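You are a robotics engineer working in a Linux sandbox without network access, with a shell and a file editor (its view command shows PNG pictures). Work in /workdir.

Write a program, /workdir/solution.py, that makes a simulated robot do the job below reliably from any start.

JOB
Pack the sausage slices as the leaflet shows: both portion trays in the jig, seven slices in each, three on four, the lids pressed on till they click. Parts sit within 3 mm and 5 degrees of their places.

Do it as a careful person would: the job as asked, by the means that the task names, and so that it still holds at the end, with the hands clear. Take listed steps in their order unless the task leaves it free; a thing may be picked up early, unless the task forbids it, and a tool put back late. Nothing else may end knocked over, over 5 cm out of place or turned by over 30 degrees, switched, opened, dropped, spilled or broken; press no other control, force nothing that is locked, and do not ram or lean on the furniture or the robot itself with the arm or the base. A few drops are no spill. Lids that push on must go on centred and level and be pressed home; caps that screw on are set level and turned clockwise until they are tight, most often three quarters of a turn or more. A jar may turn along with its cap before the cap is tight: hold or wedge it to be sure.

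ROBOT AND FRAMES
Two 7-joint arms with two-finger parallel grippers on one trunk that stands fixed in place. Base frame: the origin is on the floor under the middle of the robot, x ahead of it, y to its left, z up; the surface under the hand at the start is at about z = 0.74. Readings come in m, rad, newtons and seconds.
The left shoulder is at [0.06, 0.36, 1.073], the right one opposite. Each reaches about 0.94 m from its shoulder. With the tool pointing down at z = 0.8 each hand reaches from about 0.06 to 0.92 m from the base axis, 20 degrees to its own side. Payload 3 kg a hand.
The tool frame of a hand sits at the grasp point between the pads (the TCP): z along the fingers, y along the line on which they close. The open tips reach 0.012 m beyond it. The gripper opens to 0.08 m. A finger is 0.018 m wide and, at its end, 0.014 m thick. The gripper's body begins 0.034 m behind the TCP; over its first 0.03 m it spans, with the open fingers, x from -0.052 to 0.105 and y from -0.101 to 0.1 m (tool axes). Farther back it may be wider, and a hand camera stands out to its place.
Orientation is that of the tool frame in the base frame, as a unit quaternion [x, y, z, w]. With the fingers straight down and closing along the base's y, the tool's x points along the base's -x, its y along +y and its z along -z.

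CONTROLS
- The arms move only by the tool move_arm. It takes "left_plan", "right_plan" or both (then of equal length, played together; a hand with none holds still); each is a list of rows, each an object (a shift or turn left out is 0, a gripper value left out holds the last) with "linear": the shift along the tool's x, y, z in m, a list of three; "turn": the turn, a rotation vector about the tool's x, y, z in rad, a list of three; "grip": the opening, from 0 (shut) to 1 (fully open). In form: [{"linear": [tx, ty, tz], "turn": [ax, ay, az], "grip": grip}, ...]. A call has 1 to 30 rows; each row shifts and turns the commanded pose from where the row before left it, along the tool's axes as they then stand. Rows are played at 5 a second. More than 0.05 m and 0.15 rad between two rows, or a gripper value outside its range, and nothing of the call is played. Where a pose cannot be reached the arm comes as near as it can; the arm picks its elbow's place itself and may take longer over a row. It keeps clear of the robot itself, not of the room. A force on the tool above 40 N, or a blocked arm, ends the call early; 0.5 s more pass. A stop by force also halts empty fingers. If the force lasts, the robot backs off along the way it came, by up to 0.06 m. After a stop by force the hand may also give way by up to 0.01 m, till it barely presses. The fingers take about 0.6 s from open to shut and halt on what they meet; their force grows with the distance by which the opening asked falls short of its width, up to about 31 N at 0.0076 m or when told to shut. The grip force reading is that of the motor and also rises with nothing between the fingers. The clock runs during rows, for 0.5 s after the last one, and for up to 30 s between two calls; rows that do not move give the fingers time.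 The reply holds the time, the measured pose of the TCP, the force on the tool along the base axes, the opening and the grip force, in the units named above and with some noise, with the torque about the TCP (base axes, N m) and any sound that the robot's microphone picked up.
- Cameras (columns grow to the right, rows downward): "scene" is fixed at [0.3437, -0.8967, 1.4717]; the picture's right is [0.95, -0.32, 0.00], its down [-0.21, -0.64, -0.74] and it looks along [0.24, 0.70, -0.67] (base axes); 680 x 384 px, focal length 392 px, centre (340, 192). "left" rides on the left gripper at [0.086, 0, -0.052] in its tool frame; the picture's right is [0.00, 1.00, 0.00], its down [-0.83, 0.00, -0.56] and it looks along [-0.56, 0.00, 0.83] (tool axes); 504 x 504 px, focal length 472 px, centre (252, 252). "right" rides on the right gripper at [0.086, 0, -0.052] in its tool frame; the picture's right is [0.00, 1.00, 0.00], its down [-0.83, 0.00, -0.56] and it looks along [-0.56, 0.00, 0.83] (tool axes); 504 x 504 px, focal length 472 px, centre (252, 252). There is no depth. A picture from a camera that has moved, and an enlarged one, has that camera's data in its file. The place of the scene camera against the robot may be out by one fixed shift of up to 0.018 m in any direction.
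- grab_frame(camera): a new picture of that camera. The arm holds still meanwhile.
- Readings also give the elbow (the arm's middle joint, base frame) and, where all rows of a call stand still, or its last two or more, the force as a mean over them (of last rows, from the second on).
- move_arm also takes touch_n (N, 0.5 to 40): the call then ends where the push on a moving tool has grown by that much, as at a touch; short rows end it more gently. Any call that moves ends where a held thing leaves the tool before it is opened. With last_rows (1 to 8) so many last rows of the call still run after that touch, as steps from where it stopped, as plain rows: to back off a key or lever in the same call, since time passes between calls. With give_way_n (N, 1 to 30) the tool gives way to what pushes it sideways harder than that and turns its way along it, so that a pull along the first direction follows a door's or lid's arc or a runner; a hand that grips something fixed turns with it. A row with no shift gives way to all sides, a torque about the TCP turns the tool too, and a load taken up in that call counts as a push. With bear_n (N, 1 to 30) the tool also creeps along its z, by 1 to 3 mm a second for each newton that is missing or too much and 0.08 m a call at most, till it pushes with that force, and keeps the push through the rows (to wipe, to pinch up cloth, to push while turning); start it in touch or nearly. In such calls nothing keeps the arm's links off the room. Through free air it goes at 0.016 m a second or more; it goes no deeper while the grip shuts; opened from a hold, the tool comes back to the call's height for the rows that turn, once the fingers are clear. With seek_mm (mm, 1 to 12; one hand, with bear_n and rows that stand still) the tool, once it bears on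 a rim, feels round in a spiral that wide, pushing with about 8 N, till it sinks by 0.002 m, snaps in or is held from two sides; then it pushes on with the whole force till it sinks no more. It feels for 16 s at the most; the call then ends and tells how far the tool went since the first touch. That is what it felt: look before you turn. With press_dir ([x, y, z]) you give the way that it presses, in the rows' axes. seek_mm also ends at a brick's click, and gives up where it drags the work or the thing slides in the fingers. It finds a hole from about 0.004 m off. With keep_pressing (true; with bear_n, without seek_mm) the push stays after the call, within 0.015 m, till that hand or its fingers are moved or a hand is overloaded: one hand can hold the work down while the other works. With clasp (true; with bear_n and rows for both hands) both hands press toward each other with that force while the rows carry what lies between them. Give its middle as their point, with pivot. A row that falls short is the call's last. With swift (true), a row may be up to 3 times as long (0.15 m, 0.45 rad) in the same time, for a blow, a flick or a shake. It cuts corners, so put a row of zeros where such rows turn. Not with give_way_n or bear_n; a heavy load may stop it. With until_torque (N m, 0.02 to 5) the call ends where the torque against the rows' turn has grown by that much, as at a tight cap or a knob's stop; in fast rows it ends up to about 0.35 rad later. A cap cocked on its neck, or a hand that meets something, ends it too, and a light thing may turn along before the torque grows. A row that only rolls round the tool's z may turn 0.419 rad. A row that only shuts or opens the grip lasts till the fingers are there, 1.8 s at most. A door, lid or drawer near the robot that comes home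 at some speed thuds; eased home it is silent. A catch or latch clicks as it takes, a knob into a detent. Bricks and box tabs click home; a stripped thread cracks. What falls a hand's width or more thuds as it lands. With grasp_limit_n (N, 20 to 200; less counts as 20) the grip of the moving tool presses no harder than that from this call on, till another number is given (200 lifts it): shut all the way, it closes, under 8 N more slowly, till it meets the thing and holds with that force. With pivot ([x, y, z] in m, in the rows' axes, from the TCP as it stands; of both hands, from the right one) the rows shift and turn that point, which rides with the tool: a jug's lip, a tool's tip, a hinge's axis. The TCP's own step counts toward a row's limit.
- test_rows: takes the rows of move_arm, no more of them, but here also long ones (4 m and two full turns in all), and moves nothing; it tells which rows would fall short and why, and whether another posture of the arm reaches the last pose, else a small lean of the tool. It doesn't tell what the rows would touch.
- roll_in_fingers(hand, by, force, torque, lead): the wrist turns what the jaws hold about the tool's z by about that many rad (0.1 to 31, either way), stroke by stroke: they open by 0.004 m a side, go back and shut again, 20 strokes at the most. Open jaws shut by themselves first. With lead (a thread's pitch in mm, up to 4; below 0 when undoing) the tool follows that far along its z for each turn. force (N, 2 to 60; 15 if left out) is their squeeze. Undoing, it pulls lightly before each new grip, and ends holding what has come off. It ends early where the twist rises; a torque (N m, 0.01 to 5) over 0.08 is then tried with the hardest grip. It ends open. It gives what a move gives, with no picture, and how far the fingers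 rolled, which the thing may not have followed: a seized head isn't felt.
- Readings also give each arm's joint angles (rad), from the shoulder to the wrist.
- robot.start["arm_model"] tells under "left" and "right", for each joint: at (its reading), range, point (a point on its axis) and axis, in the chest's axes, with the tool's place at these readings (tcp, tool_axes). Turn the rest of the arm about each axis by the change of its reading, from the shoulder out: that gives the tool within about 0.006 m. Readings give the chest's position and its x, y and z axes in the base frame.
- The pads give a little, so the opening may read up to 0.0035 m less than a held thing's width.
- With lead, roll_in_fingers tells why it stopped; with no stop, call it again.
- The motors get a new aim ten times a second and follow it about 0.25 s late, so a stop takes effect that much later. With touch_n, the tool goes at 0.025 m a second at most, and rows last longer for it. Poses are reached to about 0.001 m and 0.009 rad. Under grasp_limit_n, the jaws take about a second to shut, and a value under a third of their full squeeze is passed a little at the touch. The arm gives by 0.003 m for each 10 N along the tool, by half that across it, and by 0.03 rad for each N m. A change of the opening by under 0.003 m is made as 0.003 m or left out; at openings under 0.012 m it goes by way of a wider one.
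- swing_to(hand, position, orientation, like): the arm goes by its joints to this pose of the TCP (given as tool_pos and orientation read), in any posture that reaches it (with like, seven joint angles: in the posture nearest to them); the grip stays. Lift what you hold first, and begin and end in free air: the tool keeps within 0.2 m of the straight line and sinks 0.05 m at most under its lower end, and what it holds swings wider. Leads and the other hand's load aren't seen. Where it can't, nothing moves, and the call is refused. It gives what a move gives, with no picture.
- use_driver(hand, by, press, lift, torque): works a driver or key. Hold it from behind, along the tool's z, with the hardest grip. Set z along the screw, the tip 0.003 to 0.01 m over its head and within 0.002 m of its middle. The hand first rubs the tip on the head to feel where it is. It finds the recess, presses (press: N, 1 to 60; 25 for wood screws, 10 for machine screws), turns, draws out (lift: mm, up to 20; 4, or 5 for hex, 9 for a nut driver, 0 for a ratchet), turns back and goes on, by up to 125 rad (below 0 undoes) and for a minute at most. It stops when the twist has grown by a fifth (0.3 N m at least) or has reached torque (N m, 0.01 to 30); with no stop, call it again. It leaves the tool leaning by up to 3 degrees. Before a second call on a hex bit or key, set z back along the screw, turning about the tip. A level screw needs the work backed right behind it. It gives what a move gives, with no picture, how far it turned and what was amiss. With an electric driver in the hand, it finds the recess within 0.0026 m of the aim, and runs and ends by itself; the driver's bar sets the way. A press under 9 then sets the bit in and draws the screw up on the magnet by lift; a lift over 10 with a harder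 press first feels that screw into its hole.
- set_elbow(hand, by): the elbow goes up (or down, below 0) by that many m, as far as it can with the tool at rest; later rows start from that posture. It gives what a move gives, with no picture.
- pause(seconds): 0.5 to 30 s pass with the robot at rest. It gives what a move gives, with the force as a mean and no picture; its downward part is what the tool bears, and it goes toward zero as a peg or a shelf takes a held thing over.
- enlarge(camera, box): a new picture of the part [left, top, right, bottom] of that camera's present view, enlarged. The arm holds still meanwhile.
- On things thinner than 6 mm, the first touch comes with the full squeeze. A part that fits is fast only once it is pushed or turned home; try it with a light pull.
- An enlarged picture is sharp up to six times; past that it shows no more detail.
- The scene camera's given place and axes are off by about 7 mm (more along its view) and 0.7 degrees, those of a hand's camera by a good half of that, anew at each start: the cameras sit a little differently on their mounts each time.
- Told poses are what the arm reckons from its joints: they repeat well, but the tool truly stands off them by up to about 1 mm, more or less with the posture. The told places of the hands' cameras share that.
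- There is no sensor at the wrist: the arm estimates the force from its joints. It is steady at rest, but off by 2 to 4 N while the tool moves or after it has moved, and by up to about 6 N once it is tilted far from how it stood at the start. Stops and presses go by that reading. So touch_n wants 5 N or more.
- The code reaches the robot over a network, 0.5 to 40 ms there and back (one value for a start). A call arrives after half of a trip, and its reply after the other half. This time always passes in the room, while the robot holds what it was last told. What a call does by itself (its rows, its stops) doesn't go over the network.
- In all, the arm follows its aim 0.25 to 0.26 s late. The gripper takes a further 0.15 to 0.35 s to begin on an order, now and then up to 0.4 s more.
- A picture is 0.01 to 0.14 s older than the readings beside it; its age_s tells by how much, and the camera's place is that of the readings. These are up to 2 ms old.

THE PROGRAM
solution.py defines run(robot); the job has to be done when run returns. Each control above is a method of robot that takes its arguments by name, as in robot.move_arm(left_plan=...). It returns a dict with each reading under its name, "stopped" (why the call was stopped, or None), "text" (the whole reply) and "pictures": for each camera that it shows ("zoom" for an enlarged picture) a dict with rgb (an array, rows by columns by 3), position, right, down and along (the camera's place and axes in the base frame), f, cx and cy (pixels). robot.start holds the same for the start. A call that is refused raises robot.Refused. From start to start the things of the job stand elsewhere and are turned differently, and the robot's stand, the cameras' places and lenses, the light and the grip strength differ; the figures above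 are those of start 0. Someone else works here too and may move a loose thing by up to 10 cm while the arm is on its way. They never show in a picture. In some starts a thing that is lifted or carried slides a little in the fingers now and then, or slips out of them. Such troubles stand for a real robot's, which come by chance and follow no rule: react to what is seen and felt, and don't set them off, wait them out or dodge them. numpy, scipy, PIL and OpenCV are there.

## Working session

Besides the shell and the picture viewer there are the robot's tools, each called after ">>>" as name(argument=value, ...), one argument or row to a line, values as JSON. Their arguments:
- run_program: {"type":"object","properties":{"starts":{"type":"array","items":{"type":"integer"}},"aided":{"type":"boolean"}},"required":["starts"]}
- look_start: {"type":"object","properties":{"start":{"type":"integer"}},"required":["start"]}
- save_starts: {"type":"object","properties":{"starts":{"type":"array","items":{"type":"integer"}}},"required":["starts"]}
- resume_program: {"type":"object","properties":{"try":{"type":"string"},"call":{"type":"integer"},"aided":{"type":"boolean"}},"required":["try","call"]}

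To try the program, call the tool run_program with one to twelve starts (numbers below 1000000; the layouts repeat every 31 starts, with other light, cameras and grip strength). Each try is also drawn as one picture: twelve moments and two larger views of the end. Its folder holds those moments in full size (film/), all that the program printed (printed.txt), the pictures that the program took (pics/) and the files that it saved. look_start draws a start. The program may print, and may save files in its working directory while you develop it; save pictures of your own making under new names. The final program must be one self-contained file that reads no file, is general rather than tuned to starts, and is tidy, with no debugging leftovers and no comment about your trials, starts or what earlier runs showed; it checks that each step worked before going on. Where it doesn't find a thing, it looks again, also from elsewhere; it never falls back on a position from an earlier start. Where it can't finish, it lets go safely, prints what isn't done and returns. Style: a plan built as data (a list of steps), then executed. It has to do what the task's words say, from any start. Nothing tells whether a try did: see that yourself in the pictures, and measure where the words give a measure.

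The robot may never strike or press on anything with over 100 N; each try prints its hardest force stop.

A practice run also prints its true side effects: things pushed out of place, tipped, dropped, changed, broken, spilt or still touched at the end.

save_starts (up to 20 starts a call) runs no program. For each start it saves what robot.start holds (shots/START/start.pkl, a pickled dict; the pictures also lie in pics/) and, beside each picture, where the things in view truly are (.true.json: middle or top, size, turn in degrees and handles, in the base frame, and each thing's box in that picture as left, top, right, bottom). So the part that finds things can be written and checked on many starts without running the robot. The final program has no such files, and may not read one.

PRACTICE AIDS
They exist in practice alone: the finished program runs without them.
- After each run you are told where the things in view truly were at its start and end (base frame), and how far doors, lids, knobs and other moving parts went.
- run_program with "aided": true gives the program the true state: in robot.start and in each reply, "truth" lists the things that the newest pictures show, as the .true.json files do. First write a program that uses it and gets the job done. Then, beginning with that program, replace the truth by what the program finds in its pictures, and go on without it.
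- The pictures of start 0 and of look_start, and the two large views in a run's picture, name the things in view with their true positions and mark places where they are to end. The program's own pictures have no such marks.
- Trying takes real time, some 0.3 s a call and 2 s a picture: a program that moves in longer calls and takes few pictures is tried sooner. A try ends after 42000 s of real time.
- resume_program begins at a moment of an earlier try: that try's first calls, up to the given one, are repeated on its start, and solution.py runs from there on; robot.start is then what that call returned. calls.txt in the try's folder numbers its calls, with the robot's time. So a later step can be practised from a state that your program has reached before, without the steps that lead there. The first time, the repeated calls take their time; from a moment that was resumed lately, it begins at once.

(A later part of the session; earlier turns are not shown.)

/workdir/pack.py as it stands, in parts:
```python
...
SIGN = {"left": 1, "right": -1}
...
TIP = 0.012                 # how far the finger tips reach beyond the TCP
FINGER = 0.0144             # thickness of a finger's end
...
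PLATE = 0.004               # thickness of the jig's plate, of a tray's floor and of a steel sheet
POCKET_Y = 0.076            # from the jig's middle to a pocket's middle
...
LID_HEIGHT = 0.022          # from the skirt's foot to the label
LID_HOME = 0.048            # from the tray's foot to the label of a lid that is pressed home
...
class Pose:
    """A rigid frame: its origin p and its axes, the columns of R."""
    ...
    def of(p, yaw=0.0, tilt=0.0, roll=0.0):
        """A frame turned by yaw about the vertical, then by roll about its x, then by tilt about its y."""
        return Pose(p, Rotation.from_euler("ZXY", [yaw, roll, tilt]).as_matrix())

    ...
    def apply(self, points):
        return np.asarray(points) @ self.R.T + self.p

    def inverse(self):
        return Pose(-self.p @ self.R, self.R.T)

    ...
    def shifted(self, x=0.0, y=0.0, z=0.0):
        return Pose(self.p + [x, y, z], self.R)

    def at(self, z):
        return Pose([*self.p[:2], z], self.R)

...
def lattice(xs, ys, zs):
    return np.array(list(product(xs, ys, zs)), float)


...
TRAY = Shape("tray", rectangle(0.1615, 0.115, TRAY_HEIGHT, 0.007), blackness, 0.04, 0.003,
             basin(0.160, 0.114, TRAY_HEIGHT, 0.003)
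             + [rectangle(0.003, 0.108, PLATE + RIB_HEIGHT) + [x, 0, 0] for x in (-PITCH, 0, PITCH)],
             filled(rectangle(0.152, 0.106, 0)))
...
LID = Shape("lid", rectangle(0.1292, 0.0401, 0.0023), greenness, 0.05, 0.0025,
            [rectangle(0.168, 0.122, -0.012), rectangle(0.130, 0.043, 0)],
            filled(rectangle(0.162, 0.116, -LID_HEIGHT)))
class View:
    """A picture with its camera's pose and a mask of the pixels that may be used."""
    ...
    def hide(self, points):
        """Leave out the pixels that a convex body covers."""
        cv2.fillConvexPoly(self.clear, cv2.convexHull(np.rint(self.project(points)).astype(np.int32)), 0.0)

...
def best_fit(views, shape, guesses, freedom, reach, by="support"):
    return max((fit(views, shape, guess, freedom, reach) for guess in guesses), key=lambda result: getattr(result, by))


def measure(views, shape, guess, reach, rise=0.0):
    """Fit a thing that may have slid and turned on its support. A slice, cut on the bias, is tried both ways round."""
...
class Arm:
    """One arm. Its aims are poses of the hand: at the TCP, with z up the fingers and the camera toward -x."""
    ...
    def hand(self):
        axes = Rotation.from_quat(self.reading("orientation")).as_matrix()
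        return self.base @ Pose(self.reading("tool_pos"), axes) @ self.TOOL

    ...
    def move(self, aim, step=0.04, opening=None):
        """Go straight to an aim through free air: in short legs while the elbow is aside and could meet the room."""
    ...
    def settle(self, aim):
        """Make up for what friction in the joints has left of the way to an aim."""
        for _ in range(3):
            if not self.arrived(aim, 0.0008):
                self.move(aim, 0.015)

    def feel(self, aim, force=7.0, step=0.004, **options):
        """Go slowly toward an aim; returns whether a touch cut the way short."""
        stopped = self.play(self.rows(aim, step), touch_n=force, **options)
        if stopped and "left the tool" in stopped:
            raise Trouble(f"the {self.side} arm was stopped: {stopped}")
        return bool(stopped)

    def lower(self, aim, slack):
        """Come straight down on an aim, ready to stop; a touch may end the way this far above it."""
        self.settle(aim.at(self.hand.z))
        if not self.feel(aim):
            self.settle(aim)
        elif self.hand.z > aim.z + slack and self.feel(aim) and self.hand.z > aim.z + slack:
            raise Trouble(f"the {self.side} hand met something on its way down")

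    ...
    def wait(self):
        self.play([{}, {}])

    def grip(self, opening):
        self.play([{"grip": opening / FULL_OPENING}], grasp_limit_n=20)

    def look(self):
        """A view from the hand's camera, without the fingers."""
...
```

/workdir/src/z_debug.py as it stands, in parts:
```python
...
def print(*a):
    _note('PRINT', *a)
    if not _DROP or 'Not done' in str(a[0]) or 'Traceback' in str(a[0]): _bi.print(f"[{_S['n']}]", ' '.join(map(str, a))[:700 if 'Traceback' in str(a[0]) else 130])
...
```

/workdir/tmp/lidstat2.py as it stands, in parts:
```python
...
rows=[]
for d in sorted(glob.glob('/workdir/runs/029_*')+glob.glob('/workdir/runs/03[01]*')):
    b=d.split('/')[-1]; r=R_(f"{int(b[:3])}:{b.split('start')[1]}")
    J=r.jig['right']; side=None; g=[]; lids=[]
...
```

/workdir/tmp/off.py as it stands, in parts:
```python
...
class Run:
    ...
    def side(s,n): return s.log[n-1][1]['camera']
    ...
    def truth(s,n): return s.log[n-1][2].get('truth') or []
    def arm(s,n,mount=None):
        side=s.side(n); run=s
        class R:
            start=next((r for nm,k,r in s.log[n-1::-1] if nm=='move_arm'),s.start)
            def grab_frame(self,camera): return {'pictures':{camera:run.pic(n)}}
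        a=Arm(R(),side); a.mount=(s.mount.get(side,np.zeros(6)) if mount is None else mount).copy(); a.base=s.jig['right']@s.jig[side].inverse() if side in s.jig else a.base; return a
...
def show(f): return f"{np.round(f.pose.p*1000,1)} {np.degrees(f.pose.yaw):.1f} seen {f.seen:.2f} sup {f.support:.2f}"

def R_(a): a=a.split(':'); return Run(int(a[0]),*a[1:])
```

>>> run_program(
  starts=[26],
  aided=true,
)

```text
start 26: the program ran to its end; ended at 1112 s after 676 calls; force stops 0; side effects: none; picture: runs/039_start26/film.png
truly, at the start (base frame, m): portion tray middle [0.605, 0.113, 0.756], turned 117.0 degrees; frozen sausage slice middle [0.825, 0.302, 0.749], turned -3.0 degrees; frozen sausage slice middle [0.818, 0.241, 0.749], turned 175.0 degrees; frozen sausage slice middle [0.825, 0.18, 0.749], turned 2.0 degrees; frozen sausage slice middle [0.823, 0.119, 0.749], turned -179.0 degrees; frozen sausage slice middle [0.82, 0.058, 0.749], turned 3.0 degrees; frozen sausage slice middle [0.823, -0.003, 0.749], turned 175.0 degrees; frozen sausage slice middle [0.822, -0.064, 0.749], turned -5.0 degrees; portion tray middle [0.572, -0.369, 0.756], turned -86.0 degrees; frozen sausage slice middle [0.818, -0.193, 0.749], turned 6.0 degrees; frozen sausage slice middle [0.817, -0.254, 0.749], turned -174.0 degrees; frozen sausage slice middle [0.821, -0.315, 0.749], turned 2.0 degrees; frozen sausage slice middle [0.83, -0.376, 0.749], turned -178.0 degrees; frozen sausage slice middle [0.829, -0.437, 0.749], turned -1.0 degrees; frozen sausage slice middle [0.835, -0.498, 0.749], turned -177.0 degrees; frozen sausage slice middle [0.831, -0.559, 0.749], turned 5.0 degrees
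truly, at the end (base frame, m): portion tray middle [0.632, -0.053, 0.76], turned 90.0 degrees; frozen sausage slice middle [0.613, -0.053, 0.753], turned -90.0 degrees; frozen sausage slice middle [0.575, -0.053, 0.753], turned -89.0 degrees; frozen sausage slice middle [0.689, -0.052, 0.753], turned -91.0 degrees; frozen sausage slice middle [0.65, -0.052, 0.753], turned -90.0 degrees; frozen sausage slice middle [0.594, -0.052, 0.764], turned -90.0 degrees; frozen sausage slice middle [0.67, -0.052, 0.764], turned -89.0 degrees; frozen sausage slice middle [0.631, -0.053, 0.764], turned -90.0 degrees; portion tray middle [0.631, -0.204, 0.76], turned -90.0 degrees; frozen sausage slice middle [0.67, -0.205, 0.764], turned -89.0 degrees; frozen sausage slice middle [0.688, -0.203, 0.753], turned -90.0 degrees; frozen sausage slice middle [0.573, -0.205, 0.753], turned -88.0 degrees; frozen sausage slice middle [0.612, -0.204, 0.753], turned -90.0 degrees; frozen sausage slice middle [0.65, -0.203, 0.753], turned -90.0 degrees; frozen sausage slice middle [0.593, -0.205, 0.764], turned -90.0 degrees; frozen sausage slice middle [0.631, -0.204, 0.764], turned -90.0 degrees
```

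```bash
cd /workdir/tmp && grep -n "mount" ../runs/039_start26/notes.txt; sed -n '/set_lid/,$p' ../runs/039_start26/notes.txt | cut -c1-170; cat > re26.py <<'E'
from off import *
r=R_('39:26'); J=r.jig['right']; mount=r.mount['right']
n0=min(k for k in r.file if r.side(k)=='right'); a=r.arm(n0); v=a.look(); CAM=a.hand.inverse()@v.told
def view(n,width):
    f=f'/workdir/runs/033_start26/pics/{n}_right'; p=json.load(open(f+'.json')); p['rgb']=np.array(Image.open(f+'.png').convert('RGB'))
    v=View(p,Pose([0,0,0]),mount); H=v.told@CAM.inverse()
    for sign in (-1,1):
        across=sign*np.array([width/2-0.001,width/2+FINGER+0.003]); v.hide(H.apply(lattice([-0.0105,0.01],across,[-TIP-0.001,0.04])))
    return v,H
seat=J@Pose([0,-POCKET_Y,0]); print('seat',seat.p)
for n in (537,661,664,692,695): print(n,show(measure([view(n,0.08)[0]],TRAY,seat,0.005)))
far=measure([view(697,0.08)[0]],LID,Pose.of([0.654,-0.594,J.z-PLATE+LID_HEIGHT],np.radians(-30)),0.02); 
far=max((measure([view(697,0.08)[0]],LID,Pose.of([0.654,-0.594,J.z-PLATE+LID_HEIGHT],np.radians(y)),0.01) for y in range(-90,90,10)),key=lambda f:f.support); print('far',show(far))
v,H=view(700,0.062); hv=measure([v],LID,far.pose,0.004); print('hover',show(hv),'hand',H.p,np.degrees(H.yaw),(H.inverse()@far.pose).p,(H.inverse()@hv.pose).p)
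v,H=view(706,0.0436); sh=LID._replace(outline=LID.outline*[1,0.0436/0.043,1])
for z in (-0.002,0):
    f=best_fit([v],sh,[H@Pose([x,0,z]) for x in (0,-.007,.007)],[0.005,0.001,0.0002,0,0.003,0.03],0.006,'strength'); print('held',show(f),'hand',H.p,(H.inverse()@f.pose).p)
print('post',show(measure([view(713,0.062)[0]],LID,seat@Pose([0,0,LID_HOME]),0.01,0.004)))
E
python3 re26.py
```

```text
5:[  28]     mount [0.5, 5.4, -9.4, -2.0, 0.3, -5.3] jig [630.57, -128.44, 744.4] 0.00424
10:[  49]     mount [-3.6, -4.6, -6.7, -0.8, -2.2, -6.6] jig [630.53, -129.22, 744.5] -0.00213
[ 564] set_lid  right
[ 564] gauge_seat right
[ 565]     elbow right [345.0, -227.0, 1160.0] 
[ 567]     measure tray moved [0.8, -1.6, 0.0] 0.0 seen 1.00 sup 0.98 ERR [0.1, -1.2, 0.4] 0.2 tilt 0/0
[ 570]     measure tray moved [0.3, 0.1, 0.0] -0.0 seen 1.00 sup 0.87 ERR [-0.4, 0.4, 0.4] 0.2 tilt 0/0
[ 572]     measure lid moved [-0.2, 0.4, -0.0] 0.1 seen 1.00 sup 0.98 
[ 575]     measure lid moved [0.1, -0.9, -0.0] -0.0 seen 1.00 sup 0.99 
[ 575]     grasp right [576.0, -550.0, 764.0] [-31.0, 0.0, 0.0] open 0.062 hold [0.0, -0.0, -2.0]
[ 579]     pinch 0.0376 11.8
[ 581]     in hand
[ 582]     best_fit lid moved [1.5, -0.1, -0.0] 0.1 seen 0.44 sup 1.00 
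[ 589]     measure lid moved [0.6, 0.3, 0.4] -0.5 seen 1.00 sup 0.99 
[ 589] press_lid  right
[ 591]     right STOP stopped in row 15 (right hand): the force on the tool changed by as much as was asked; the commanded pose now lies on the row's line, as far along a
[ 600]     right   ['heard: snap'] [632.4, -204.6, 804.0] [-3.1, -0.9, 20.0] 0.0139
[ 602] set_lid  left
[ 602] gauge_seat left
[ 606]     measure tray moved [-1.1, -0.0, -0.0] 0.1 seen 1.00 sup 0.88 ERR [-1.2, -0.4, 0.4] 0.2 tilt 0/0
[ 609]     measure tray moved [-1.0, 0.8, -0.0] 0.1 seen 1.00 sup 0.95 ERR [-1.0, 0.4, 0.4] 0.2 tilt 0/0
[ 611]     measure lid moved [-0.7, -0.1, -0.0] -0.2 seen 1.00 sup 0.77 
[ 614]     measure lid moved [-0.0, -0.9, -0.0] 0.1 seen 1.00 sup 1.00 
[ 614]     grasp left [484.0, 313.0, 764.0] [82.0, 0.0, 0.0] open 0.062 hold [0.0, 0.0, -2.0]
[ 619]     pinch 0.0376 11.5
[ 621]     in hand
[ 622]     best_fit lid moved [-0.3, -0.9, -0.1] 0.5 seen 0.33 sup 0.99 
[ 631]     measure lid moved [0.6, 0.1, 0.1] -0.7 seen 1.00 sup 0.96 
[ 631] press_lid  left
[ 633]     left STOP stopped in row 15 (left hand): the force on the tool changed by as much as was asked; the commanded pose now lies on the row's line, as far along as 
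[ 646]     left   ['heard: snap'] [630.8, -54.6, 804.0] [-9.0, 6.1, 24.1] 0.0142
[ 648] centre_pack  right
[ 652]     measure lid moved [-0.0, 1.1, -0.0] -0.3 seen 1.00 sup 0.95 
[ 652]     measure jig moved [0.2, -0.1, -0.0] 0.1 seen 0.26 sup 1.00 
[ 652]     SHIFT lid [-0.6, -1.2, -0.0]
[ 653]     grasp right [632.0, -203.0, 794.0] [-0.0, 0.0, -0.0] open 0.062 hold [0.0, 0.0, -2.0]
[ 657]     pinch 0.0436 19.4
[ 662]     measure lid moved [-1.0, 0.5, -0.0] -0.0 seen 1.00 sup 0.95 
[ 662]     measure jig moved [0.2, -0.1, -0.0] 0.0 seen 0.26 sup 1.00 
[ 662] centre_pack  left
[ 664]     measure lid moved [0.7, -0.7, -0.0] -0.1 seen 1.00 sup 0.91 
[ 664]     measure jig moved [0.6, -0.2, -0.0] 0.1 seen 0.26 sup 1.00 
[ 664]     SHIFT lid [-0.8, 1.1, 0.0]
[ 665]     grasp right [632.0, -54.0, 794.0] [0.0, 0.0, 0.0] open 0.062 hold [0.0, -0.0, -2.0]
[ 670]     pinch 0.0436 16.9
[ 675]     measure lid moved [-0.0, 0.4, -0.0] -0.1 seen 1.00 sup 0.90 
[ 675]     measure jig moved [0.4, -0.3, -0.0] 0.0 seen 0.26 sup 1.00 
[ 676] real 1181 s drops 0
seat [ 0.6309 -0.2044  0.7444]
537 [ 631.9 -203.7  744.4] 0.2 seen 0.95 sup 0.90
661 [ 631.6 -205.8  744.4] 0.3 seen 1.00 sup 0.98
664 [ 631.3 -204.2  744.4] 0.2 seen 1.00 sup 0.91
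692 [ 632.  -206.   744.4] 0.3 seen 1.00 sup 0.97
695 [ 631.4 -204.1  744.4] 0.2 seen 1.00 sup 0.85
far [ 652.6 -594.3  762.4] -31.1 seen 1.00 sup 0.97
hover [ 652.9 -595.5  762.4] -31.1 seen 1.00 sup 0.98 hand [ 0.6522 -0.5945  0.797 ] -31.243245560135435 [ 0.0004  0.0004 -0.0346] [ 0.0012 -0.0004 -0.0346]
held [ 633.1 -205.1  808.5] -0.0 seen 0.45 sup 0.70 hand [ 0.6308 -0.2056  0.8104] [ 0.0023  0.0005 -0.002 ]
held [ 632.3 -205.5  810.5] 0.3 seen 0.41 sup 1.00 hand [ 0.6308 -0.2056  0.8104] [0.0015 0.0001 0.0001]
post [ 630.6 -205.5  792.6] 0.8 seen 1.00 sup 1.00
```

```bash
cd /workdir/tmp && grep -h "stray lid\|stray tray" ../runs/02[789]_*/notes.txt ../runs/03*/notes.txt | cut -c1-150 | head -50; grep -h "best_fit lid" ../runs/029_*/notes.txt ../runs/03*/notes.txt | cut -c1-110
```

```text
[ 100]     stray tray 7s [555.0, -214.0, 752.0] [-5.0, 8.0, -0.0] ERR [1.1, -0.5, -1.3] 0.6 tilt 8/7
[ 108]     stray tray 6s [555.0, -213.0, 752.0] [-5.0, 8.0, 0.0] ERR [1.0, 0.7, -1.1] 0.8 tilt 8/7
[ 100]     stray tray 6s [550.0, -205.0, 753.0] [1.0, 8.0, -0.0] ERR [-0.7, 0.5, -1.0] 0.0 tilt 8/7
[ 125]     stray tray 7s [538.0, 135.0, 740.0] [-23.0, 0.0, 0.0] ERR [1.2, 0.8, -0.2] 0.4 tilt 0/0
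[ 101]     stray tray 4s [573.0, -213.0, 756.0] [9.0, 0.0, 0.0] ERR [0.1, 0.8, -1.2] 0.0 tilt 0/0
[ 120]     stray tray 4s [632.0, -52.0, 742.0] [0.0, 0.0, 0.0] ERR [0.3, 1.1, -1.7] 0.0 tilt 0/0
[ 800]     stray lid 4s [561.0, 274.0, 761.0] [3.0, 0.0, -0.0] 
[ 113]     stray tray 4s NONE
[ 122]     stray tray 3s NONE
[ 131]     stray tray 3s NONE
[ 139]     stray tray 4s NONE
[ 148]     stray tray 4s NONE
[ 157]     stray tray 3s NONE
[ 165]     stray tray 3s [774.0, 12.0, 733.0] [-89.0, 0.0, 13.0] no truth
[ 174]     stray tray 3s NONE
[ 183]     stray tray 3s NONE
[ 191]     stray tray 4s NONE
[ 200]     stray tray 4s NONE
[ 208]     stray tray 4s [794.0, -546.0, 726.0] [2.0, -2.0, 2.0] no truth
[ 217]     stray tray 4s NONE
[ 225]     stray tray 4s [565.0, -211.0, 734.0] [0.0, -0.0, 22.0] ERR [-16.9, -13.2, -11.2] 0.2 tilt 22/0
[ 233]     stray tray 3s NONE
[ 242]     stray tray 3s NONE
[ 251]     stray tray 4s [399.0, 40.0, 740.0] [79.0, -0.0, -0.0] ERR [0.3, 0.4, -0.2] -0.1 tilt 0/0
[ 259]     stray tray 4s [400.0, 39.0, 740.0] [79.0, -0.0, -0.0] ERR [0.8, -0.6, -0.1] 0.1 tilt 0/0
[ 280]     stray tray 4s [583.0, -53.0, 745.0] [0.0, -0.0, -0.0] ERR [1.8, -0.6, 0.6] 0.1 tilt 0/0
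[ 733]     stray lid 4s [586.0, -600.0, 761.0] [68.0, -0.0, -0.0] 
[ 798]     stray lid 4s [633.0, 97.0, 762.0] [-27.0, -1.0, -1.0] 
[ 806]     stray lid 4s [632.0, 96.0, 762.0] [-27.0, -1.0, -1.0] 
[ 105]     stray tray 5s [573.0, -202.0, 756.0] [8.0, 3.0, -9.0] ERR [0.1, -0.1, -1.4] -0.4 tilt 9/10
[ 651]     stray lid 5s [576.0, -323.0, 759.0] [-22.0, 0.0, 0.0] 
[ 720]     stray lid 4s [574.0, 88.0, 782.0] [8.0, 3.0, -22.0] 
[ 728]     stray lid 4s [574.0, 88.0, 782.0] [7.0, 3.0, -23.0] 
[ 749]     stray lid 4s [566.0, 366.0, 760.0] [70.0, 0.0, -0.0] 
[ 124]     stray tray 4s [582.0, -54.0, 744.0] [0.0, -0.0, -0.0] ERR [2.3, -0.8, 0.5] 0.1 tilt 0/0
[ 679]     stray lid 4s [531.0, -357.0, 761.0] [-1.0, -0.0, 0.0] 
[ 687]     stray lid 4s [531.0, -356.0, 761.0] [-1.0, -0.0, 0.0] 
[ 754]     stray lid 4s [573.0, 42.0, 783.0] [7.0, 3.0, -21.0] 
[ 762]     stray lid 4s [573.0, 41.0, 783.0] [7.0, 3.0, -22.0] 
[ 785]     stray lid 4s [543.0, 296.0, 761.0] [57.0, 0.0, -0.0] 
[ 104]     stray tray 5s [561.0, -226.0, 756.0] [4.0, -1.0, 16.0] ERR [1.0, -0.5, 0.2] -0.2 tilt 16/15
[ 112]     stray tray 4s [560.0, -225.0, 757.0] [4.0, -1.0, 17.0] ERR [0.6, 0.7, 0.9] -0.1 tilt 17/15
[ 155]     stray tray 4s [573.0, 69.0, 757.0] [3.0, 1.0, -17.0] ERR [-0.0, 1.7, 1.1] 0.1 tilt 17/15
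[ 163]     stray tray 4s [573.0, 68.0, 756.0] [4.0, 1.0, -18.0] ERR [-0.0, 1.4, 0.6] 0.2 tilt 18/15
[ 105]     stray tray 4s [548.0, -223.0, 754.0] [1.0, 8.0, 5.0] ERR [0.2, -0.7, -0.5] 0.5 tilt 9/8
[ 152]     stray tray 4s [534.0, 84.0, 753.0] [6.0, 1.0, -13.0] ERR [-0.8, 0.5, -0.8] 0.1 tilt 13/11
[ 160]     stray tray 4s [534.0, 83.0, 752.0] [6.0, 1.0, -13.0] ERR [-0.7, 0.0, -1.0] -0.1 tilt 13/11
[ 669]     stray lid 4s [574.0, -181.0, 795.0] [2.0, -0.0, 0.0] 
[ 696]     stray lid 4s [462.0, -501.0, 762.0] [3.0, 0.0, 0.0] 
[ 768]     stray lid 4s [582.0, 2.0, 793.0] [0.0, -0.0, -0.0] 
[ 754]     best_fit lid moved [-0.2, 0.2, 0.0] -0.1 seen 0.34 sup 1.00 
[ 817]     best_fit lid moved [-0.2, 0.3, 0.1] 0.0 seen 0.35 sup 1.00 
[ 751]     best_fit lid moved [-1.0, 0.1, 0.0] -0.0 seen 0.42 sup 0.74 
[ 827]     best_fit lid moved [-0.2, -0.1, 0.1] -0.0 seen 0.33 sup 1.00 
[ 669]     best_fit lid moved [1.9, -0.7, 0.0] 0.5 seen 0.35 sup 0.64 
[ 768]     best_fit lid moved [1.2, -0.4, 0.1] -0.2 seen 0.41 sup 0.86 
[ 705]     best_fit lid moved [0.2, -0.7, 0.0] -0.1 seen 0.34 sup 0.67 
[ 805]     best_fit lid moved [-0.4, -0.1, 0.0] 0.0 seen 0.36 sup 0.81 
[ 827]     best_fit lid moved [0.2, 0.0, -0.0] 0.2 seen 0.38 sup 0.98 
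[ 868]     best_fit lid moved [-0.7, 0.4, -0.1] 0.0 seen 0.36 sup 1.00 
[ 717]     best_fit lid moved [-1.5, -0.5, 0.1] 0.4 seen 0.36 sup 1.00 
[ 820]     best_fit lid moved [1.7, -0.2, 0.0] 0.3 seen 0.33 sup 0.82 
[ 527]     best_fit lid moved [-0.8, -0.3, 0.2] -0.1 seen 0.42 sup 1.00 
[ 567]     best_fit lid moved [-0.0, -1.1, -0.1] -0.0 seen 0.44 sup 1.00 
[ 594]     best_fit lid moved [-0.1, 0.4, 0.1] -0.0 seen 0.38 sup 1.00 
[ 634]     best_fit lid moved [-1.1, 0.6, -0.0] 0.0 seen 0.40 sup 1.00 
[ 586]     best_fit lid moved [2.0, 0.9, -0.0] 0.1 seen 0.36 sup 1.00 
[ 626]     best_fit lid moved [0.2, -0.1, 0.0] -0.1 seen 0.33 sup 1.00 
[ 560]     best_fit lid moved [-1.1, 0.7, 0.0] 0.1 seen 0.38 sup 1.00 
[ 600]     best_fit lid moved [-1.1, 0.8, -0.1] -0.3 seen 0.34 sup 1.00 
[ 559]     best_fit lid moved [-0.2, 0.3, 0.0] 0.1 seen 0.34 sup 0.98 
[ 596]     best_fit lid moved [-1.0, -0.7, -0.1] 0.1 seen 0.38 sup 0.98 
[ 599]     best_fit lid moved [1.0, -0.1, -0.1] 0.2 seen 0.37 sup 1.00 
[ 637]     best_fit lid moved [-0.3, 0.0, 0.0] -0.4 seen 0.35 sup 0.98 
[ 582]     best_fit lid moved [1.5, -0.1, -0.0] 0.1 seen 0.44 sup 1.00 
[ 622]     best_fit lid moved [-0.3, -0.9, -0.1] 0.5 seen 0.33 sup 0.99 
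```

```bash
cd /workdir && cat pack.py > solution.py && cat >> solution.py <<'E'


def run(robot):
    np.set_printoptions(precision=1, suppress=True, linewidth=170)
    arm = Arm(robot, "right")
    robot.grab_frame(camera="scene")
    def state():
        arm.wait(); T = arm.reply["truth"]
        c = lambda name: np.array([t["centre"] + [t["yaw"] / 1000] for t in T if t["name"] == name and abs(t["centre"][1] + 0.205) < 0.05 and t["centre"][0] < 0.72]) * 1000
        return c("tray lid"), c("portion tray"), c("frozen sausage slice")
    top = arm.hand
    lid, tray, sl = state()
    print(lid, tray, len(sl))
    off = lid[0, :2] - top.p[:2] * 1000
    for step in (0.002, 0.0005):
        for dx, dy in [(0, 0), (1, 0), (-1, 0), (1.5, 0), (-1.5, 0), (2, 0), (-2, 0), (2.5, 0), (-2.5, 0), (0, 1), (0, -1), (0, 1.5), (0, -1.5), (0, 2), (0, -2), (0, 2.5), (0, -2.5)]:
            _, tray, sl = state()
            aim = Pose([*((tray[0, :2] + [dx, dy] - off) / 1000), top.z], top.R)
            arm.move(aim, 0.01); arm.settle(aim)
            lid, tray, sl = state(); h0 = arm.hand.p * 1000
            stop = arm.feel(aim.shifted(z=-0.0115), 6, step)
            lid1, tray1, sl1 = state()
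            moved = (sl1 - sl)[:, :2] if len(sl1) == len(sl) else np.zeros((1, 2))
            print(step, (dx, dy), "is", h0[:2] + off - tray[0, :2], (lid - tray)[0, :2], "stop" if stop else "", "z", round(arm.hand.z * 1000, 1), "tray", (tray1 - tray)[0, :2], "worst slice", moved[np.hypot(*moved.T).argmax()])
            arm.move(arm.hand.at(top.z), 0.002)
E
```

```text
(no output)
```

>>> resume_program(
  try="033_start26",
  call=653,
  aided=true,
)

```text
start 26: the program crashed; ended at 1087 s after 2 calls; force stops 0; side effects: sp lid is still touched; picture: runs/040_start26/film.png
truly, at the start (base frame, m): portion tray middle [0.605, 0.113, 0.756], turned 117.0 degrees; frozen sausage slice middle [0.825, 0.302, 0.749], turned -3.0 degrees; frozen sausage slice middle [0.818, 0.241, 0.749], turned 175.0 degrees; frozen sausage slice middle [0.825, 0.18, 0.749], turned 2.0 degrees; frozen sausage slice middle [0.823, 0.119, 0.749], turned -179.0 degrees; frozen sausage slice middle [0.82, 0.058, 0.749], turned 3.0 degrees; frozen sausage slice middle [0.823, -0.003, 0.749], turned 175.0 degrees; frozen sausage slice middle [0.822, -0.064, 0.749], turned -5.0 degrees; portion tray middle [0.572, -0.369, 0.756], turned -86.0 degrees; frozen sausage slice middle [0.818, -0.193, 0.749], turned 6.0 degrees; frozen sausage slice middle [0.817, -0.254, 0.749], turned -174.0 degrees; frozen sausage slice middle [0.821, -0.315, 0.749], turned 2.0 degrees; frozen sausage slice middle [0.83, -0.376, 0.749], turned -178.0 degrees; frozen sausage slice middle [0.829, -0.437, 0.749], turned -1.0 degrees; frozen sausage slice middle [0.835, -0.498, 0.749], turned -177.0 degrees; frozen sausage slice middle [0.831, -0.559, 0.749], turned 5.0 degrees
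truly, at the end (base frame, m): portion tray middle [0.632, -0.053, 0.76], turned 90.0 degrees; frozen sausage slice middle [0.613, -0.052, 0.753], turned -90.0 degrees; frozen sausage slice middle [0.575, -0.052, 0.753], turned -90.0 degrees; frozen sausage slice middle [0.69, -0.053, 0.753], turned -90.0 degrees; frozen sausage slice middle [0.651, -0.052, 0.753], turned -90.0 degrees; frozen sausage slice middle [0.593, -0.052, 0.764], turned -89.0 degrees; frozen sausage slice middle [0.67, -0.053, 0.764], turned -90.0 degrees; frozen sausage slice middle [0.632, -0.052, 0.764], turned -90.0 degrees; portion tray middle [0.632, -0.205, 0.76], turned -90.0 degrees; frozen sausage slice middle [0.67, -0.204, 0.764], turned -91.0 degrees; frozen sausage slice middle [0.576, -0.206, 0.753], turned -90.0 degrees; frozen sausage slice middle [0.613, -0.206, 0.753], turned -90.0 degrees; frozen sausage slice middle [0.65, -0.205, 0.753], turned -91.0 degrees; frozen sausage slice middle [0.593, -0.205, 0.764], turned -90.0 degrees; frozen sausage slice middle [0.631, -0.204, 0.764], turned -90.0 degrees; tray lid middle [0.488, 0.313, 0.751], turned -8.0 degrees
[] [[ 632. -205.  760.  -90.]] 7
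Traceback (most recent call last):
  File "solution.py", line 1366, in run
    off = lid[0, :2] - top.p[:2] * 1000
          ~~~^^^^^^^
IndexError: too many indices for array: array is 1-dimensional, but 2 were indexed
```

```bash
cd /workdir && python3 - <<'E'
s=open('solution.py').read()
s=s.replace('''    robot.grab_frame(camera="scene")
    def state():''','''    robot.grab_frame(camera="right"); robot.enlarge(camera="scene", box=[260, 130, 420, 260])
    def state():''')
s=s.replace('''    print(lid, tray, len(sl))
''','''    print(lid, tray, len(sl))
    if not len(lid): lid = np.array([[630.0, -206.0]])
''')
s=s.replace('''(lid - tray)[0, :2], "stop"''','''(lid - tray)[0, :2] if len(lid) else "", "stop"''')
open('solution.py','w').write(s)
E
```

```text
(no output)
```

>>> resume_program(
  try="033_start26",
  call=653,
  aided=true,
)

```text
start 26: the program ran to its end; ended at 1422 s after 215 calls; force stops 0; side effects: sp lid is still touched; picture: runs/041_start26/film.png
truly, at the start (base frame, m): portion tray middle [0.605, 0.113, 0.756], turned 117.0 degrees; frozen sausage slice middle [0.825, 0.302, 0.749], turned -3.0 degrees; frozen sausage slice middle [0.818, 0.241, 0.749], turned 175.0 degrees; frozen sausage slice middle [0.825, 0.18, 0.749], turned 2.0 degrees; frozen sausage slice middle [0.823, 0.119, 0.749], turned -179.0 degrees; frozen sausage slice middle [0.82, 0.058, 0.749], turned 3.0 degrees; frozen sausage slice middle [0.823, -0.003, 0.749], turned 175.0 degrees; frozen sausage slice middle [0.822, -0.064, 0.749], turned -5.0 degrees; portion tray middle [0.572, -0.369, 0.756], turned -86.0 degrees; frozen sausage slice middle [0.818, -0.193, 0.749], turned 6.0 degrees; frozen sausage slice middle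 [0.817, -0.254, 0.749], turned -174.0 degrees; frozen sausage slice middle [0.821, -0.315, 0.749], turned 2.0 degrees; frozen sausage slice middle [0.83, -0.376, 0.749], turned -178.0 degrees; frozen sausage slice middle [0.829, -0.437, 0.749], turned -1.0 degrees; frozen sausage slice middle [0.835, -0.498, 0.749], turned -177.0 degrees; frozen sausage slice middle [0.831, -0.559, 0.749], turned 5.0 degrees
truly, at the end (base frame, m): portion tray middle [0.632, -0.053, 0.76], turned 90.0 degrees; frozen sausage slice middle [0.613, -0.052, 0.753], turned -90.0 degrees; frozen sausage slice middle [0.575, -0.052, 0.753], turned -90.0 degrees; frozen sausage slice middle [0.593, -0.052, 0.764], turned -89.0 degrees; frozen sausage slice middle [0.632, -0.052, 0.764], turned -90.0 degrees; portion tray middle [0.63, -0.204, 0.76], turned -90.0 degrees; frozen sausage slice middle [0.669, -0.205, 0.764], turned -91.0 degrees; frozen sausage slice middle [0.688, -0.205, 0.753], turned -91.0 degrees; frozen sausage slice middle [0.571, -0.204, 0.753], turned -89.0 degrees; frozen sausage slice middle [0.611, -0.207, 0.753], turned -91.0 degrees; frozen sausage slice middle [0.649, -0.209, 0.753], turned -91.0 degrees; frozen sausage slice middle [0.591, -0.205, 0.764], turned -91.0 degrees; frozen sausage slice middle [0.629, -0.205, 0.764], turned -90.0 degrees; tray lid middle [0.488, 0.313, 0.751], turned -8.0 degrees; tray lid middle [0.63, -0.207, 0.794], turned -90.0 degrees; slice sheet middle [0.826, -0.376, 0.746], turned -88.0 degrees
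. 1.]
0.002 (-1.5, 0) is [-2.2  0. ] [-2.  0.]  z 793.8 tray [-1.  0.] worst slice [-1.  0.]
0.002 (2, 0) is [2.7 0. ] [3. 0.]  z 796.6 tray [-1.  0.] worst slice [-1.  0.]
0.002 (-2, 0) is [-1.6  0.3] [-2.  0.] stop z 798.4 tray [0. 0.] worst slice [-1.  0.]
0.002 (2.5, 0) is [2.5 0.6] [2. 1.]  z 794.7 tray [2. 0.] worst slice [3. 1.]
0.002 (-2.5, 0) is [-2.4 -0.1] [-2.  0.]  z 793.4 tray [-2. -1.] worst slice [-4. -1.]
0.002 (0, 1) is [0.1 1. ] [0. 1.]  z 793.7 tray [0. 0.] worst slice [0. 0.]
0.002 (0, -1) is [-0.3 -0.8] [ 0. -1.]  z 794.6 tray [0. 0.] worst slice [-1.  0.]
0.002 (0, 1.5) is [-0.4  1.6] [0. 2.]  z 794.3 tray [0. 1.] worst slice [-1.  1.]
0.002 (0, -1.5) is [ 0.  -2.1] [ 0. -2.]  z 794.0 tray [ 0. -1.] worst slice [ 1. -1.]
0.002 (0, 2) is [0.1 2.2] [0. 2.] stop z 797.2 tray [0. 1.] worst slice [1. 1.]
0.002 (0, -2) is [ 0.3 -2.2] [ 0. -2.]  z 793.9 tray [ 0. -2.] worst slice [ 0. -1.]
0.002 (0, 2.5) is [0.2 2.1] [0. 2.]  z 794.1 tray [0. 2.] worst slice [0. 1.]
0.002 (0, -2.5) is [ 0.1 -2.1] [ 0. -2.] stop z 798.2 tray [0. 0.] worst slice [0. 0.]
0.0005 (0, 0) is [-0.4 -0.2] [0. 0.]  z 793.6 tray [0. 0.] worst slice [0. 0.]
0.0005 (1, 0) is [1.1 0. ] [1. 0.]  z 794.4 tray [ 1. -1.] worst slice [ 2. -2.]
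0.0005 (-1, 0) is [-1.3 -0.2] [-1.  0.]  z 794.3 tray [-1. -1.] worst slice [-3. -1.]
0.0005 (1.5, 0) is [1.5 0. ] [2. 0.]  z 794.0 tray [1. 0.] worst slice [3. 0.]
0.0005 (-1.5, 0) is [-1.7  0. ] [-2.  0.]  z 793.7 tray [-1.  0.] worst slice [-3. -1.]
0.0005 (2, 0) is [1.6 0.1] [2. 0.]  z 793.7 tray [2. 0.] worst slice [ 3. -1.]
0.0005 (-2, 0) is [-2.4  0.1] [-2.  0.]  z 794.0 tray [-2.  0.] worst slice [-2.  1.]
0.0005 (2.5, 0) is [ 2.3 -0.1] [2. 0.]  z 794.2 tray [2. 0.] worst slice [2. 0.]
0.0005 (-2.5, 0) is [-2.9  0.3] [-3.  0.]  z 793.6 tray [-2.  0.] worst slice [-2.  0.]
0.0005 (0, 1) is [-0.1  1.1] [0. 1.]  z 793.9 tray [0. 2.] worst slice [0. 1.]
0.0005 (0, -1) is [ 0.1 -1.4] [ 0. -1.]  z 793.9 tray [ 0. -2.] worst slice [ 0. -1.]
0.0005 (0, 1.5) is [0.  1.7] [0. 2.]  z 793.6 tray [0. 2.] worst slice [0. 1.]
0.0005 (0, -1.5) is [ 0.4 -1.5] [ 0. -1.] stop z 793.8 tray [ 0. -2.] worst slice [ 0. -1.]
0.0005 (0, 2) is [-0.3  1.8] [0. 2.]  z 793.6 tray [0. 2.] worst slice [0. 1.]
0.0005 (0, -2) is [-0.4 -2.2] [ 0. -2.]  z 793.8 tray [ 0. -2.] worst slice [ 0. -1.]
0.0005 (0, 2.5) is [-0.4  2.2] [0. 2.]  z 793.9 tray [0. 2.] worst slice [0. 2.]
0.0005 (0, -2.5) is [ 0.1 -2.6] [ 0. -3.] stop z 797.8 tray [0. 0.] worst slice [0. 0.]
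```

```bash
cd /workdir && head -5 runs/041_start26/printed.txt; cat pack.py > solution.py && cat >> solution.py <<'E'


def run(robot):
    np.set_printoptions(precision=1, suppress=True, linewidth=170)
    arm = Arm(robot, "right")
    out = open("exp.txt", "w")
    def state():
        robot.grab_frame(camera="right"); robot.enlarge(camera="scene", box=[260, 130, 420, 260])
        arm.wait(); T = arm.reply["truth"]
        c = lambda name: np.array([t["centre"] + [t["yaw"] / 1000, t["tilt"] / 1000] for t in T if t["name"] == name and abs(t["centre"][1] + 0.205) < 0.05 and t["centre"][0] < 0.72]) * 1000
        return c("tray lid"), c("portion tray"), c("frozen sausage slice")
    top = arm.hand
    for dx, dy in [(0, 0), (0.7, 0), (-0.7, 0), (1.2, 0), (-1.2, 0), (2, 0), (-2, 0), (0, 0.7), (0, -0.7), (0, 1.2), (0, -1.2), (0, 2), (0, -2), (1, 1), (-1, 1), (1.5, -1.5), (-1.5, -1.5), (3, 0), (0, 3)]:
        lid, tray, sl = state()
        off = lid[0, :2] - arm.hand.p[:2] * 1000
        aim = Pose([*((tray[0, :2] + [dx, dy] - off) / 1000), top.z], top.R)
        arm.move(aim, 0.01); arm.settle(aim)
        arm.lower(aim.at(top.z + (0.7895 - lid[0, 2] / 1000)), 0.01)
        lid, tray, sl = state(); h0 = arm.hand.p * 1000
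        arm.grip(0.062); arm.wait()
        lid1, tray1, sl1 = state()
        moved = (sl1 - sl)[:, :2] if len(sl1) == len(sl) else np.full((1, 2), 99)
        print((dx, dy), "is", h0[:2] + off - tray[0, :2], (lid - tray)[0, :3], "after", (lid1 - tray1)[0], "tray", (tray1 - tray)[0, :2], "slice", moved[np.hypot(*moved.T).argmax()], file=out, flush=True)
        arm.lower(Pose([*((lid1[0, :2] - [0.9, 0]) / 1000), lid1[0, 2] / 1000 + 0.0115], top.R), 0.01)
        arm.grip(0.035); arm.wait()
        arm.move(arm.hand.at(top.z), 0.004)
E
```

```text
[[ 630. -206.  794.  -90.]] [[ 632. -205.  760.  -90.]] 7
0.002 (0, 0) is [ 0.4 -0.3] [0. 0.]  z 794.0 tray [0. 0.] worst slice [0. 0.]
0.002 (1, 0) is [0.9 0.4] [1. 0.]  z 794.4 tray [ 0. -1.] worst slice [ 1. -1.]
0.002 (-1, 0) is [-1.2 -0.3] [-1.  0.]  z 794.3 tray [-1.  1.] worst slice [-4.  2.]
0.002 (1.5, 0) is [ 1.3 -0.2] [1. 0.]  z 794.3 tray [1. 0.] worst slice [0. 1.]
```

>>> resume_program(
  try="033_start26",
  call=653,
  aided=true,
)

```text
start 26: the program ran to its end; ended at 1373 s after 366 calls; force stops 0; side effects: sp lid is still touched; picture: runs/042_start26/film.png
truly, at the start (base frame, m): portion tray middle [0.605, 0.113, 0.756], turned 117.0 degrees; frozen sausage slice middle [0.825, 0.302, 0.749], turned -3.0 degrees; frozen sausage slice middle [0.818, 0.241, 0.749], turned 175.0 degrees; frozen sausage slice middle [0.825, 0.18, 0.749], turned 2.0 degrees; frozen sausage slice middle [0.823, 0.119, 0.749], turned -179.0 degrees; frozen sausage slice middle [0.82, 0.058, 0.749], turned 3.0 degrees; frozen sausage slice middle [0.823, -0.003, 0.749], turned 175.0 degrees; frozen sausage slice middle [0.822, -0.064, 0.749], turned -5.0 degrees; portion tray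 middle [0.572, -0.369, 0.756], turned -86.0 degrees; frozen sausage slice middle [0.818, -0.193, 0.749], turned 6.0 degrees; frozen sausage slice middle [0.817, -0.254, 0.749], turned -174.0 degrees; frozen sausage slice middle [0.821, -0.315, 0.749], turned 2.0 degrees; frozen sausage slice middle [0.83, -0.376, 0.749], turned -178.0 degrees; frozen sausage slice middle [0.829, -0.437, 0.749], turned -1.0 degrees; frozen sausage slice middle [0.835, -0.498, 0.749], turned -177.0 degrees; frozen sausage slice middle [0.831, -0.559, 0.749], turned 5.0 degrees
truly, at the end (base frame, m): portion tray middle [0.632, -0.053, 0.76], turned 90.0 degrees; frozen sausage slice middle [0.613, -0.052, 0.753], turned -90.0 degrees; frozen sausage slice middle [0.575, -0.052, 0.753], turned -90.0 degrees; frozen sausage slice middle [0.593, -0.052, 0.764], turned -89.0 degrees; frozen sausage slice middle [0.632, -0.052, 0.764], turned -90.0 degrees; portion tray middle [0.631, -0.204, 0.76], turned -90.0 degrees; frozen sausage slice middle [0.671, -0.204, 0.764], turned -91.0 degrees; frozen sausage slice middle [0.689, -0.204, 0.753], turned -90.0 degrees; frozen sausage slice middle [0.574, -0.206, 0.753], turned -90.0 degrees; frozen sausage slice middle [0.612, -0.206, 0.753], turned -90.0 degrees; frozen sausage slice middle [0.65, -0.205, 0.753], turned -91.0 degrees; frozen sausage slice middle [0.593, -0.205, 0.764], turned -90.0 degrees; frozen sausage slice middle [0.631, -0.204, 0.764], turned -90.0 degrees; tray lid middle [0.488, 0.313, 0.751], turned -8.0 degrees; tray lid middle [0.632, -0.201, 0.793], turned -90.0 degrees; slice sheet middle [0.826, -0.376, 0.746], turned -88.0 degrees
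```

```bash
cd /workdir && cat runs/042_start26/exp.txt
```

```text
(0, 0) is [-0.1  0. ] [ 0.  0. 30.] after [ 0.  0. 22.  0.  0.] tray [0. 0.] slice [0. 0.]
(0.7, 0) is [0.7 0.3] [ 1.  0. 30.] after [ 0.  0. 22.  0.  0.] tray [0. 0.] slice [99 99]
(-0.7, 0) is [-1.  -0.1] [-2.  0. 30.] after [ 0.  0. 22.  0.  0.] tray [0. 0.] slice [-1.  0.]
(1.2, 0) is [1.4 0.5] [ 1.  1. 30.] after [-1.  0. 22.  0.  0.] tray [0. 0.] slice [1. 0.]
(-1.2, 0) is [-0.9  0.1] [ 0.  0. 29.] after [ 1.  0. 22.  0.  0.] tray [0. 0.] slice [0. 0.]
(2, 0) is [2.5 0.6] [ 2.  1. 30.] after [ 0.  1. 22.  0.  0.] tray [ 0. -1.] slice [0. 0.]
(-2, 0) is [-2.1  0.3] [-2.  0. 30.] after [ 0.  0. 22.  0.  0.] tray [1. 0.] slice [99 99]
(0, 0.7) is [-0.2  0.3] [ 0.  1. 29.] after [ 0.  0. 22.  0.  0.] tray [0. 0.] slice [99 99]
(0, -0.7) is [ 0.6 -0.7] [ 1. -1. 29.] after [ 0.  0. 22.  0.  0.] tray [-1.  1.] slice [99 99]
(0, 1.2) is [0.  0.9] [ 0.  2. 29.] after [ 0.  0. 22.  0.  0.] tray [ 0. -1.] slice [0. 1.]
(0, -1.2) is [ 0.  -0.5] [ 0.  0. 29.] after [ 0.  0. 22.  0.  0.] tray [0. 0.] slice [99 99]
(0, 2) is [-0.1  2. ] [ 0.  2. 29.] after [ 0.  0. 22.  0.  0.] tray [0. 0.] slice [0. 1.]
(0, -2) is [-0.1 -1.9] [ 0. -2. 31.] after [ 0. -2. 24. -1.  2.] tray [0. 0.] slice [99 99]
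(1, 1) is [1.4 1.3] [ 1.  1. 30.] after [ 0.  0. 22.  0.  0.] tray [0. 0.] slice [0. 0.]
(-1, 1) is [-1.5  1.3] [-1.  2. 30.] after [ 0.  1. 22.  0.  0.] tray [1. 0.] slice [0. 0.]
(1.5, -1.5) is [ 1.6 -1.7] [ 2. -1. 30.] after [ 0.  0. 22.  0.  0.] tray [-1.  1.] slice [0. 0.]
(-1.5, -1.5) is [-1.5 -1.3] [-2. -1. 29.] after [ 0.  0. 22.  0.  0.] tray [0. 0.] slice [0. 0.]
(3, 0) is [2.8 0.3] [ 2.  0. 29.] after [ 0.  0. 22.  0.  0.] tray [0. 0.] slice [1. 0.]
(0, 3) is [0.3 3.2] [ 0.  3. 30.] after [ 0.  3. 24.  0.  3.] tray [0. 0.] slice [0. 0.]
```

```bash
cd /workdir/tmp && cat > shiftstat.py <<'E'
from off import *
def st(r,n,p):
    T=r.truth(n); c=lambda nm:np.array([t['centre'][:2] for t in T if t['name']==nm and np.linalg.norm(np.array(t['centre'][:2])-p)<0.07])*1000
    return c('portion tray'),c('frozen sausage slice')
rows=[]
for d in sorted(glob.glob('/workdir/runs/029_*')+glob.glob('/workdir/runs/03[019]*')):
    b=d.split('/')[-1]; r=R_(f"{int(b[:3])}:{b.split('start')[1]}"); J=r.jig['right']
    for i,l in enumerate(r.notes):
        w=l[7:].split()
        if w[:1]==['centre_pack']: side=w[1]
        if w[:1]==['SHIFT']:
            n=int(l[1:5]); p=(J@Pose([0,SIGN[side]*POCKET_Y,0])).p[:2]; pn=next(int(q[1:5]) for q in r.notes[i:] if 'pinch' in q); e=next(int(q[1:5]) for q in r.notes[i+1:] if 'measure lid' in q)
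            S=[st(r,k,p) for k in (n,pn-2,pn,pn+1,pn+2,e)]
            if any(len(s[1])!=7 for s in S): continue
            f=lambda v:str(np.round(v,1)).ljust(12)
            dt=[S[k+1][0][0]-S[k][0][0] for k in range(5)]; ds=[(S[k+1][1]-S[k][1]).mean(0) for k in range(5)]
            ask=np.array(eval(l[l.index('[',8):]))[:2]
            print(b[:3],b[9:],side[0],'ask',f(ask),'pinch',f(dt[1]),f(ds[1]),'move',f(dt[2]),f(ds[2]),'open',f(dt[3]+dt[4]),f(ds[3]+ds[4]),'worst',np.abs(S[-1][1]-S[0][1]-(S[-1][0]-S[0][0])).max().round())
            rows.append([*ask,*sum(dt),*sum(ds)])
A=np.array(rows)
for k in (0,1): print('xy'[k],'tray/ask',A[:,k]@A[:,2+k]/(A[:,k]@A[:,k]),'slices/ask',A[:,k]@A[:,4+k]/(A[:,k]@A[:,k]),'resid',np.std(A[:,4+k]-A[:,k]))
E
python3 shiftstat.py
```

```text
029 44 l ask [-0.3 -1.4]  pinch [0. 0.]      [0. 0.]      move [ 0. -1.]    [ 0.3 -1. ]  open [0. 0.]      [0. 0.]      worst 1.0
030 17 r ask [ 1.2 -0.4]  pinch [0. 0.]      [0. 0.]      move [1. 0.]      [ 1.  -0.4]  open [0. 0.]      [ 0.  -0.1]  worst 1.0
030 17 l ask [-0.9  0.6]  pinch [0. 0.]      [0. 0.]      move [-1.  1.]    [-0.9  0.1]  open [0. 0.]      [-0.6  0.6]  worst 1.0
030 43 l ask [-1.1  0.2]  pinch [0. 1.]      [0.1 0. ]    move [-1.  0.]    [-0.6  0.9]  open [0. 0.]      [0. 0.]      worst 1.0
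030 43 l ask [-1.  -0.5]  pinch [0. 1.]      [0. 0.]      move [ 0. -1.]    [-0.9 -0.4]  open [-1.  0.]    [-0.1 -0.4]  worst 1.0
030 46 r ask [-0.7  0.7]  pinch [0. 0.]      [0.  0.4]    move [-1.  1.]    [-1.   0.1]  open [0. 0.]      [ 0.  -0.1]  worst 1.0
030 46 l ask [-1.3 -0.1]  pinch [ 0. -1.]    [ 0.  -0.4]  move [-1. -1.]    [-0.7  0. ]  open [0. 0.]      [0. 0.]      worst 2.0
030 46 l ask [-0.6  1.1]  pinch [0. 0.]      [-0.3  0. ]  move [0. 1.]      [-0.1  0.3]  open [-1.  0.]    [-0.1  0.4]  worst 1.0
031 31 l ask [-1.  -0.8]  pinch [ 0. -1.]    [ 0.  -0.1]  move [-1.  0.]    [-1.  -0.3]  open [0. 0.]      [-0.3 -0.3]  worst 1.0
031 31 l ask [1.2 0.1]    pinch [0. 0.]      [0. 0.]      move [ 1. -1.]    [ 1.3 -0.4]  open [0. 0.]      [0. 0.]      worst 1.0
031 32 r ask [-0.7  0.5]  pinch [0. 0.]      [ 0.  -0.1]  move [0. 0.]      [-0.7  1.1]  open [0. 0.]      [0. 0.]      worst 2.0
031 34 r ask [-0.7 -0.8]  pinch [0. 0.]      [0.  0.1]    move [0. 0.]      [ 0.  -0.1]  open [0. 0.]      [0. 0.]      worst 0.0
031 34 r ask [-0.5 -0.9]  pinch [0. 0.]      [0. 0.]      move [0. 0.]      [0. 0.]      open [0. 0.]      [0. 0.]      worst 0.0
031 34 l ask [ 0.2 -1.3]  pinch [1. 0.]      [0.4 0. ]    move [0. 0.]      [0. 0.]      open [-1.  0.]    [-0.4 -0.1]  worst 1.0
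031 34 l ask [ 0.2 -0.9]  pinch [0. 0.]      [-0.1  0. ]  move [ 0. -1.]    [ 0.1 -1.1]  open [0. 0.]      [ 0.  -0.1]  worst 1.0
039 26 r ask [-0.6 -1.2]  pinch [0. 0.]      [0. 0.]      move [-1.  0.]    [-0.9 -0.6]  open [0. 0.]      [0. 0.]      worst 1.0
039 26 l ask [-0.8  1.1]  pinch [0. 0.]      [-0.1  0. ]  move [0. 1.]      [-0.6  1.1]  open [0. 0.]      [0. 0.]      worst 1.0
x tray/ask 0.8108108108108106 slices/ask 0.8663127413127413 resid 0.37860663524629956
y tray/ask 0.5759599332220368 slices/ask 0.676126878130217 resid 0.5135505813083827
```

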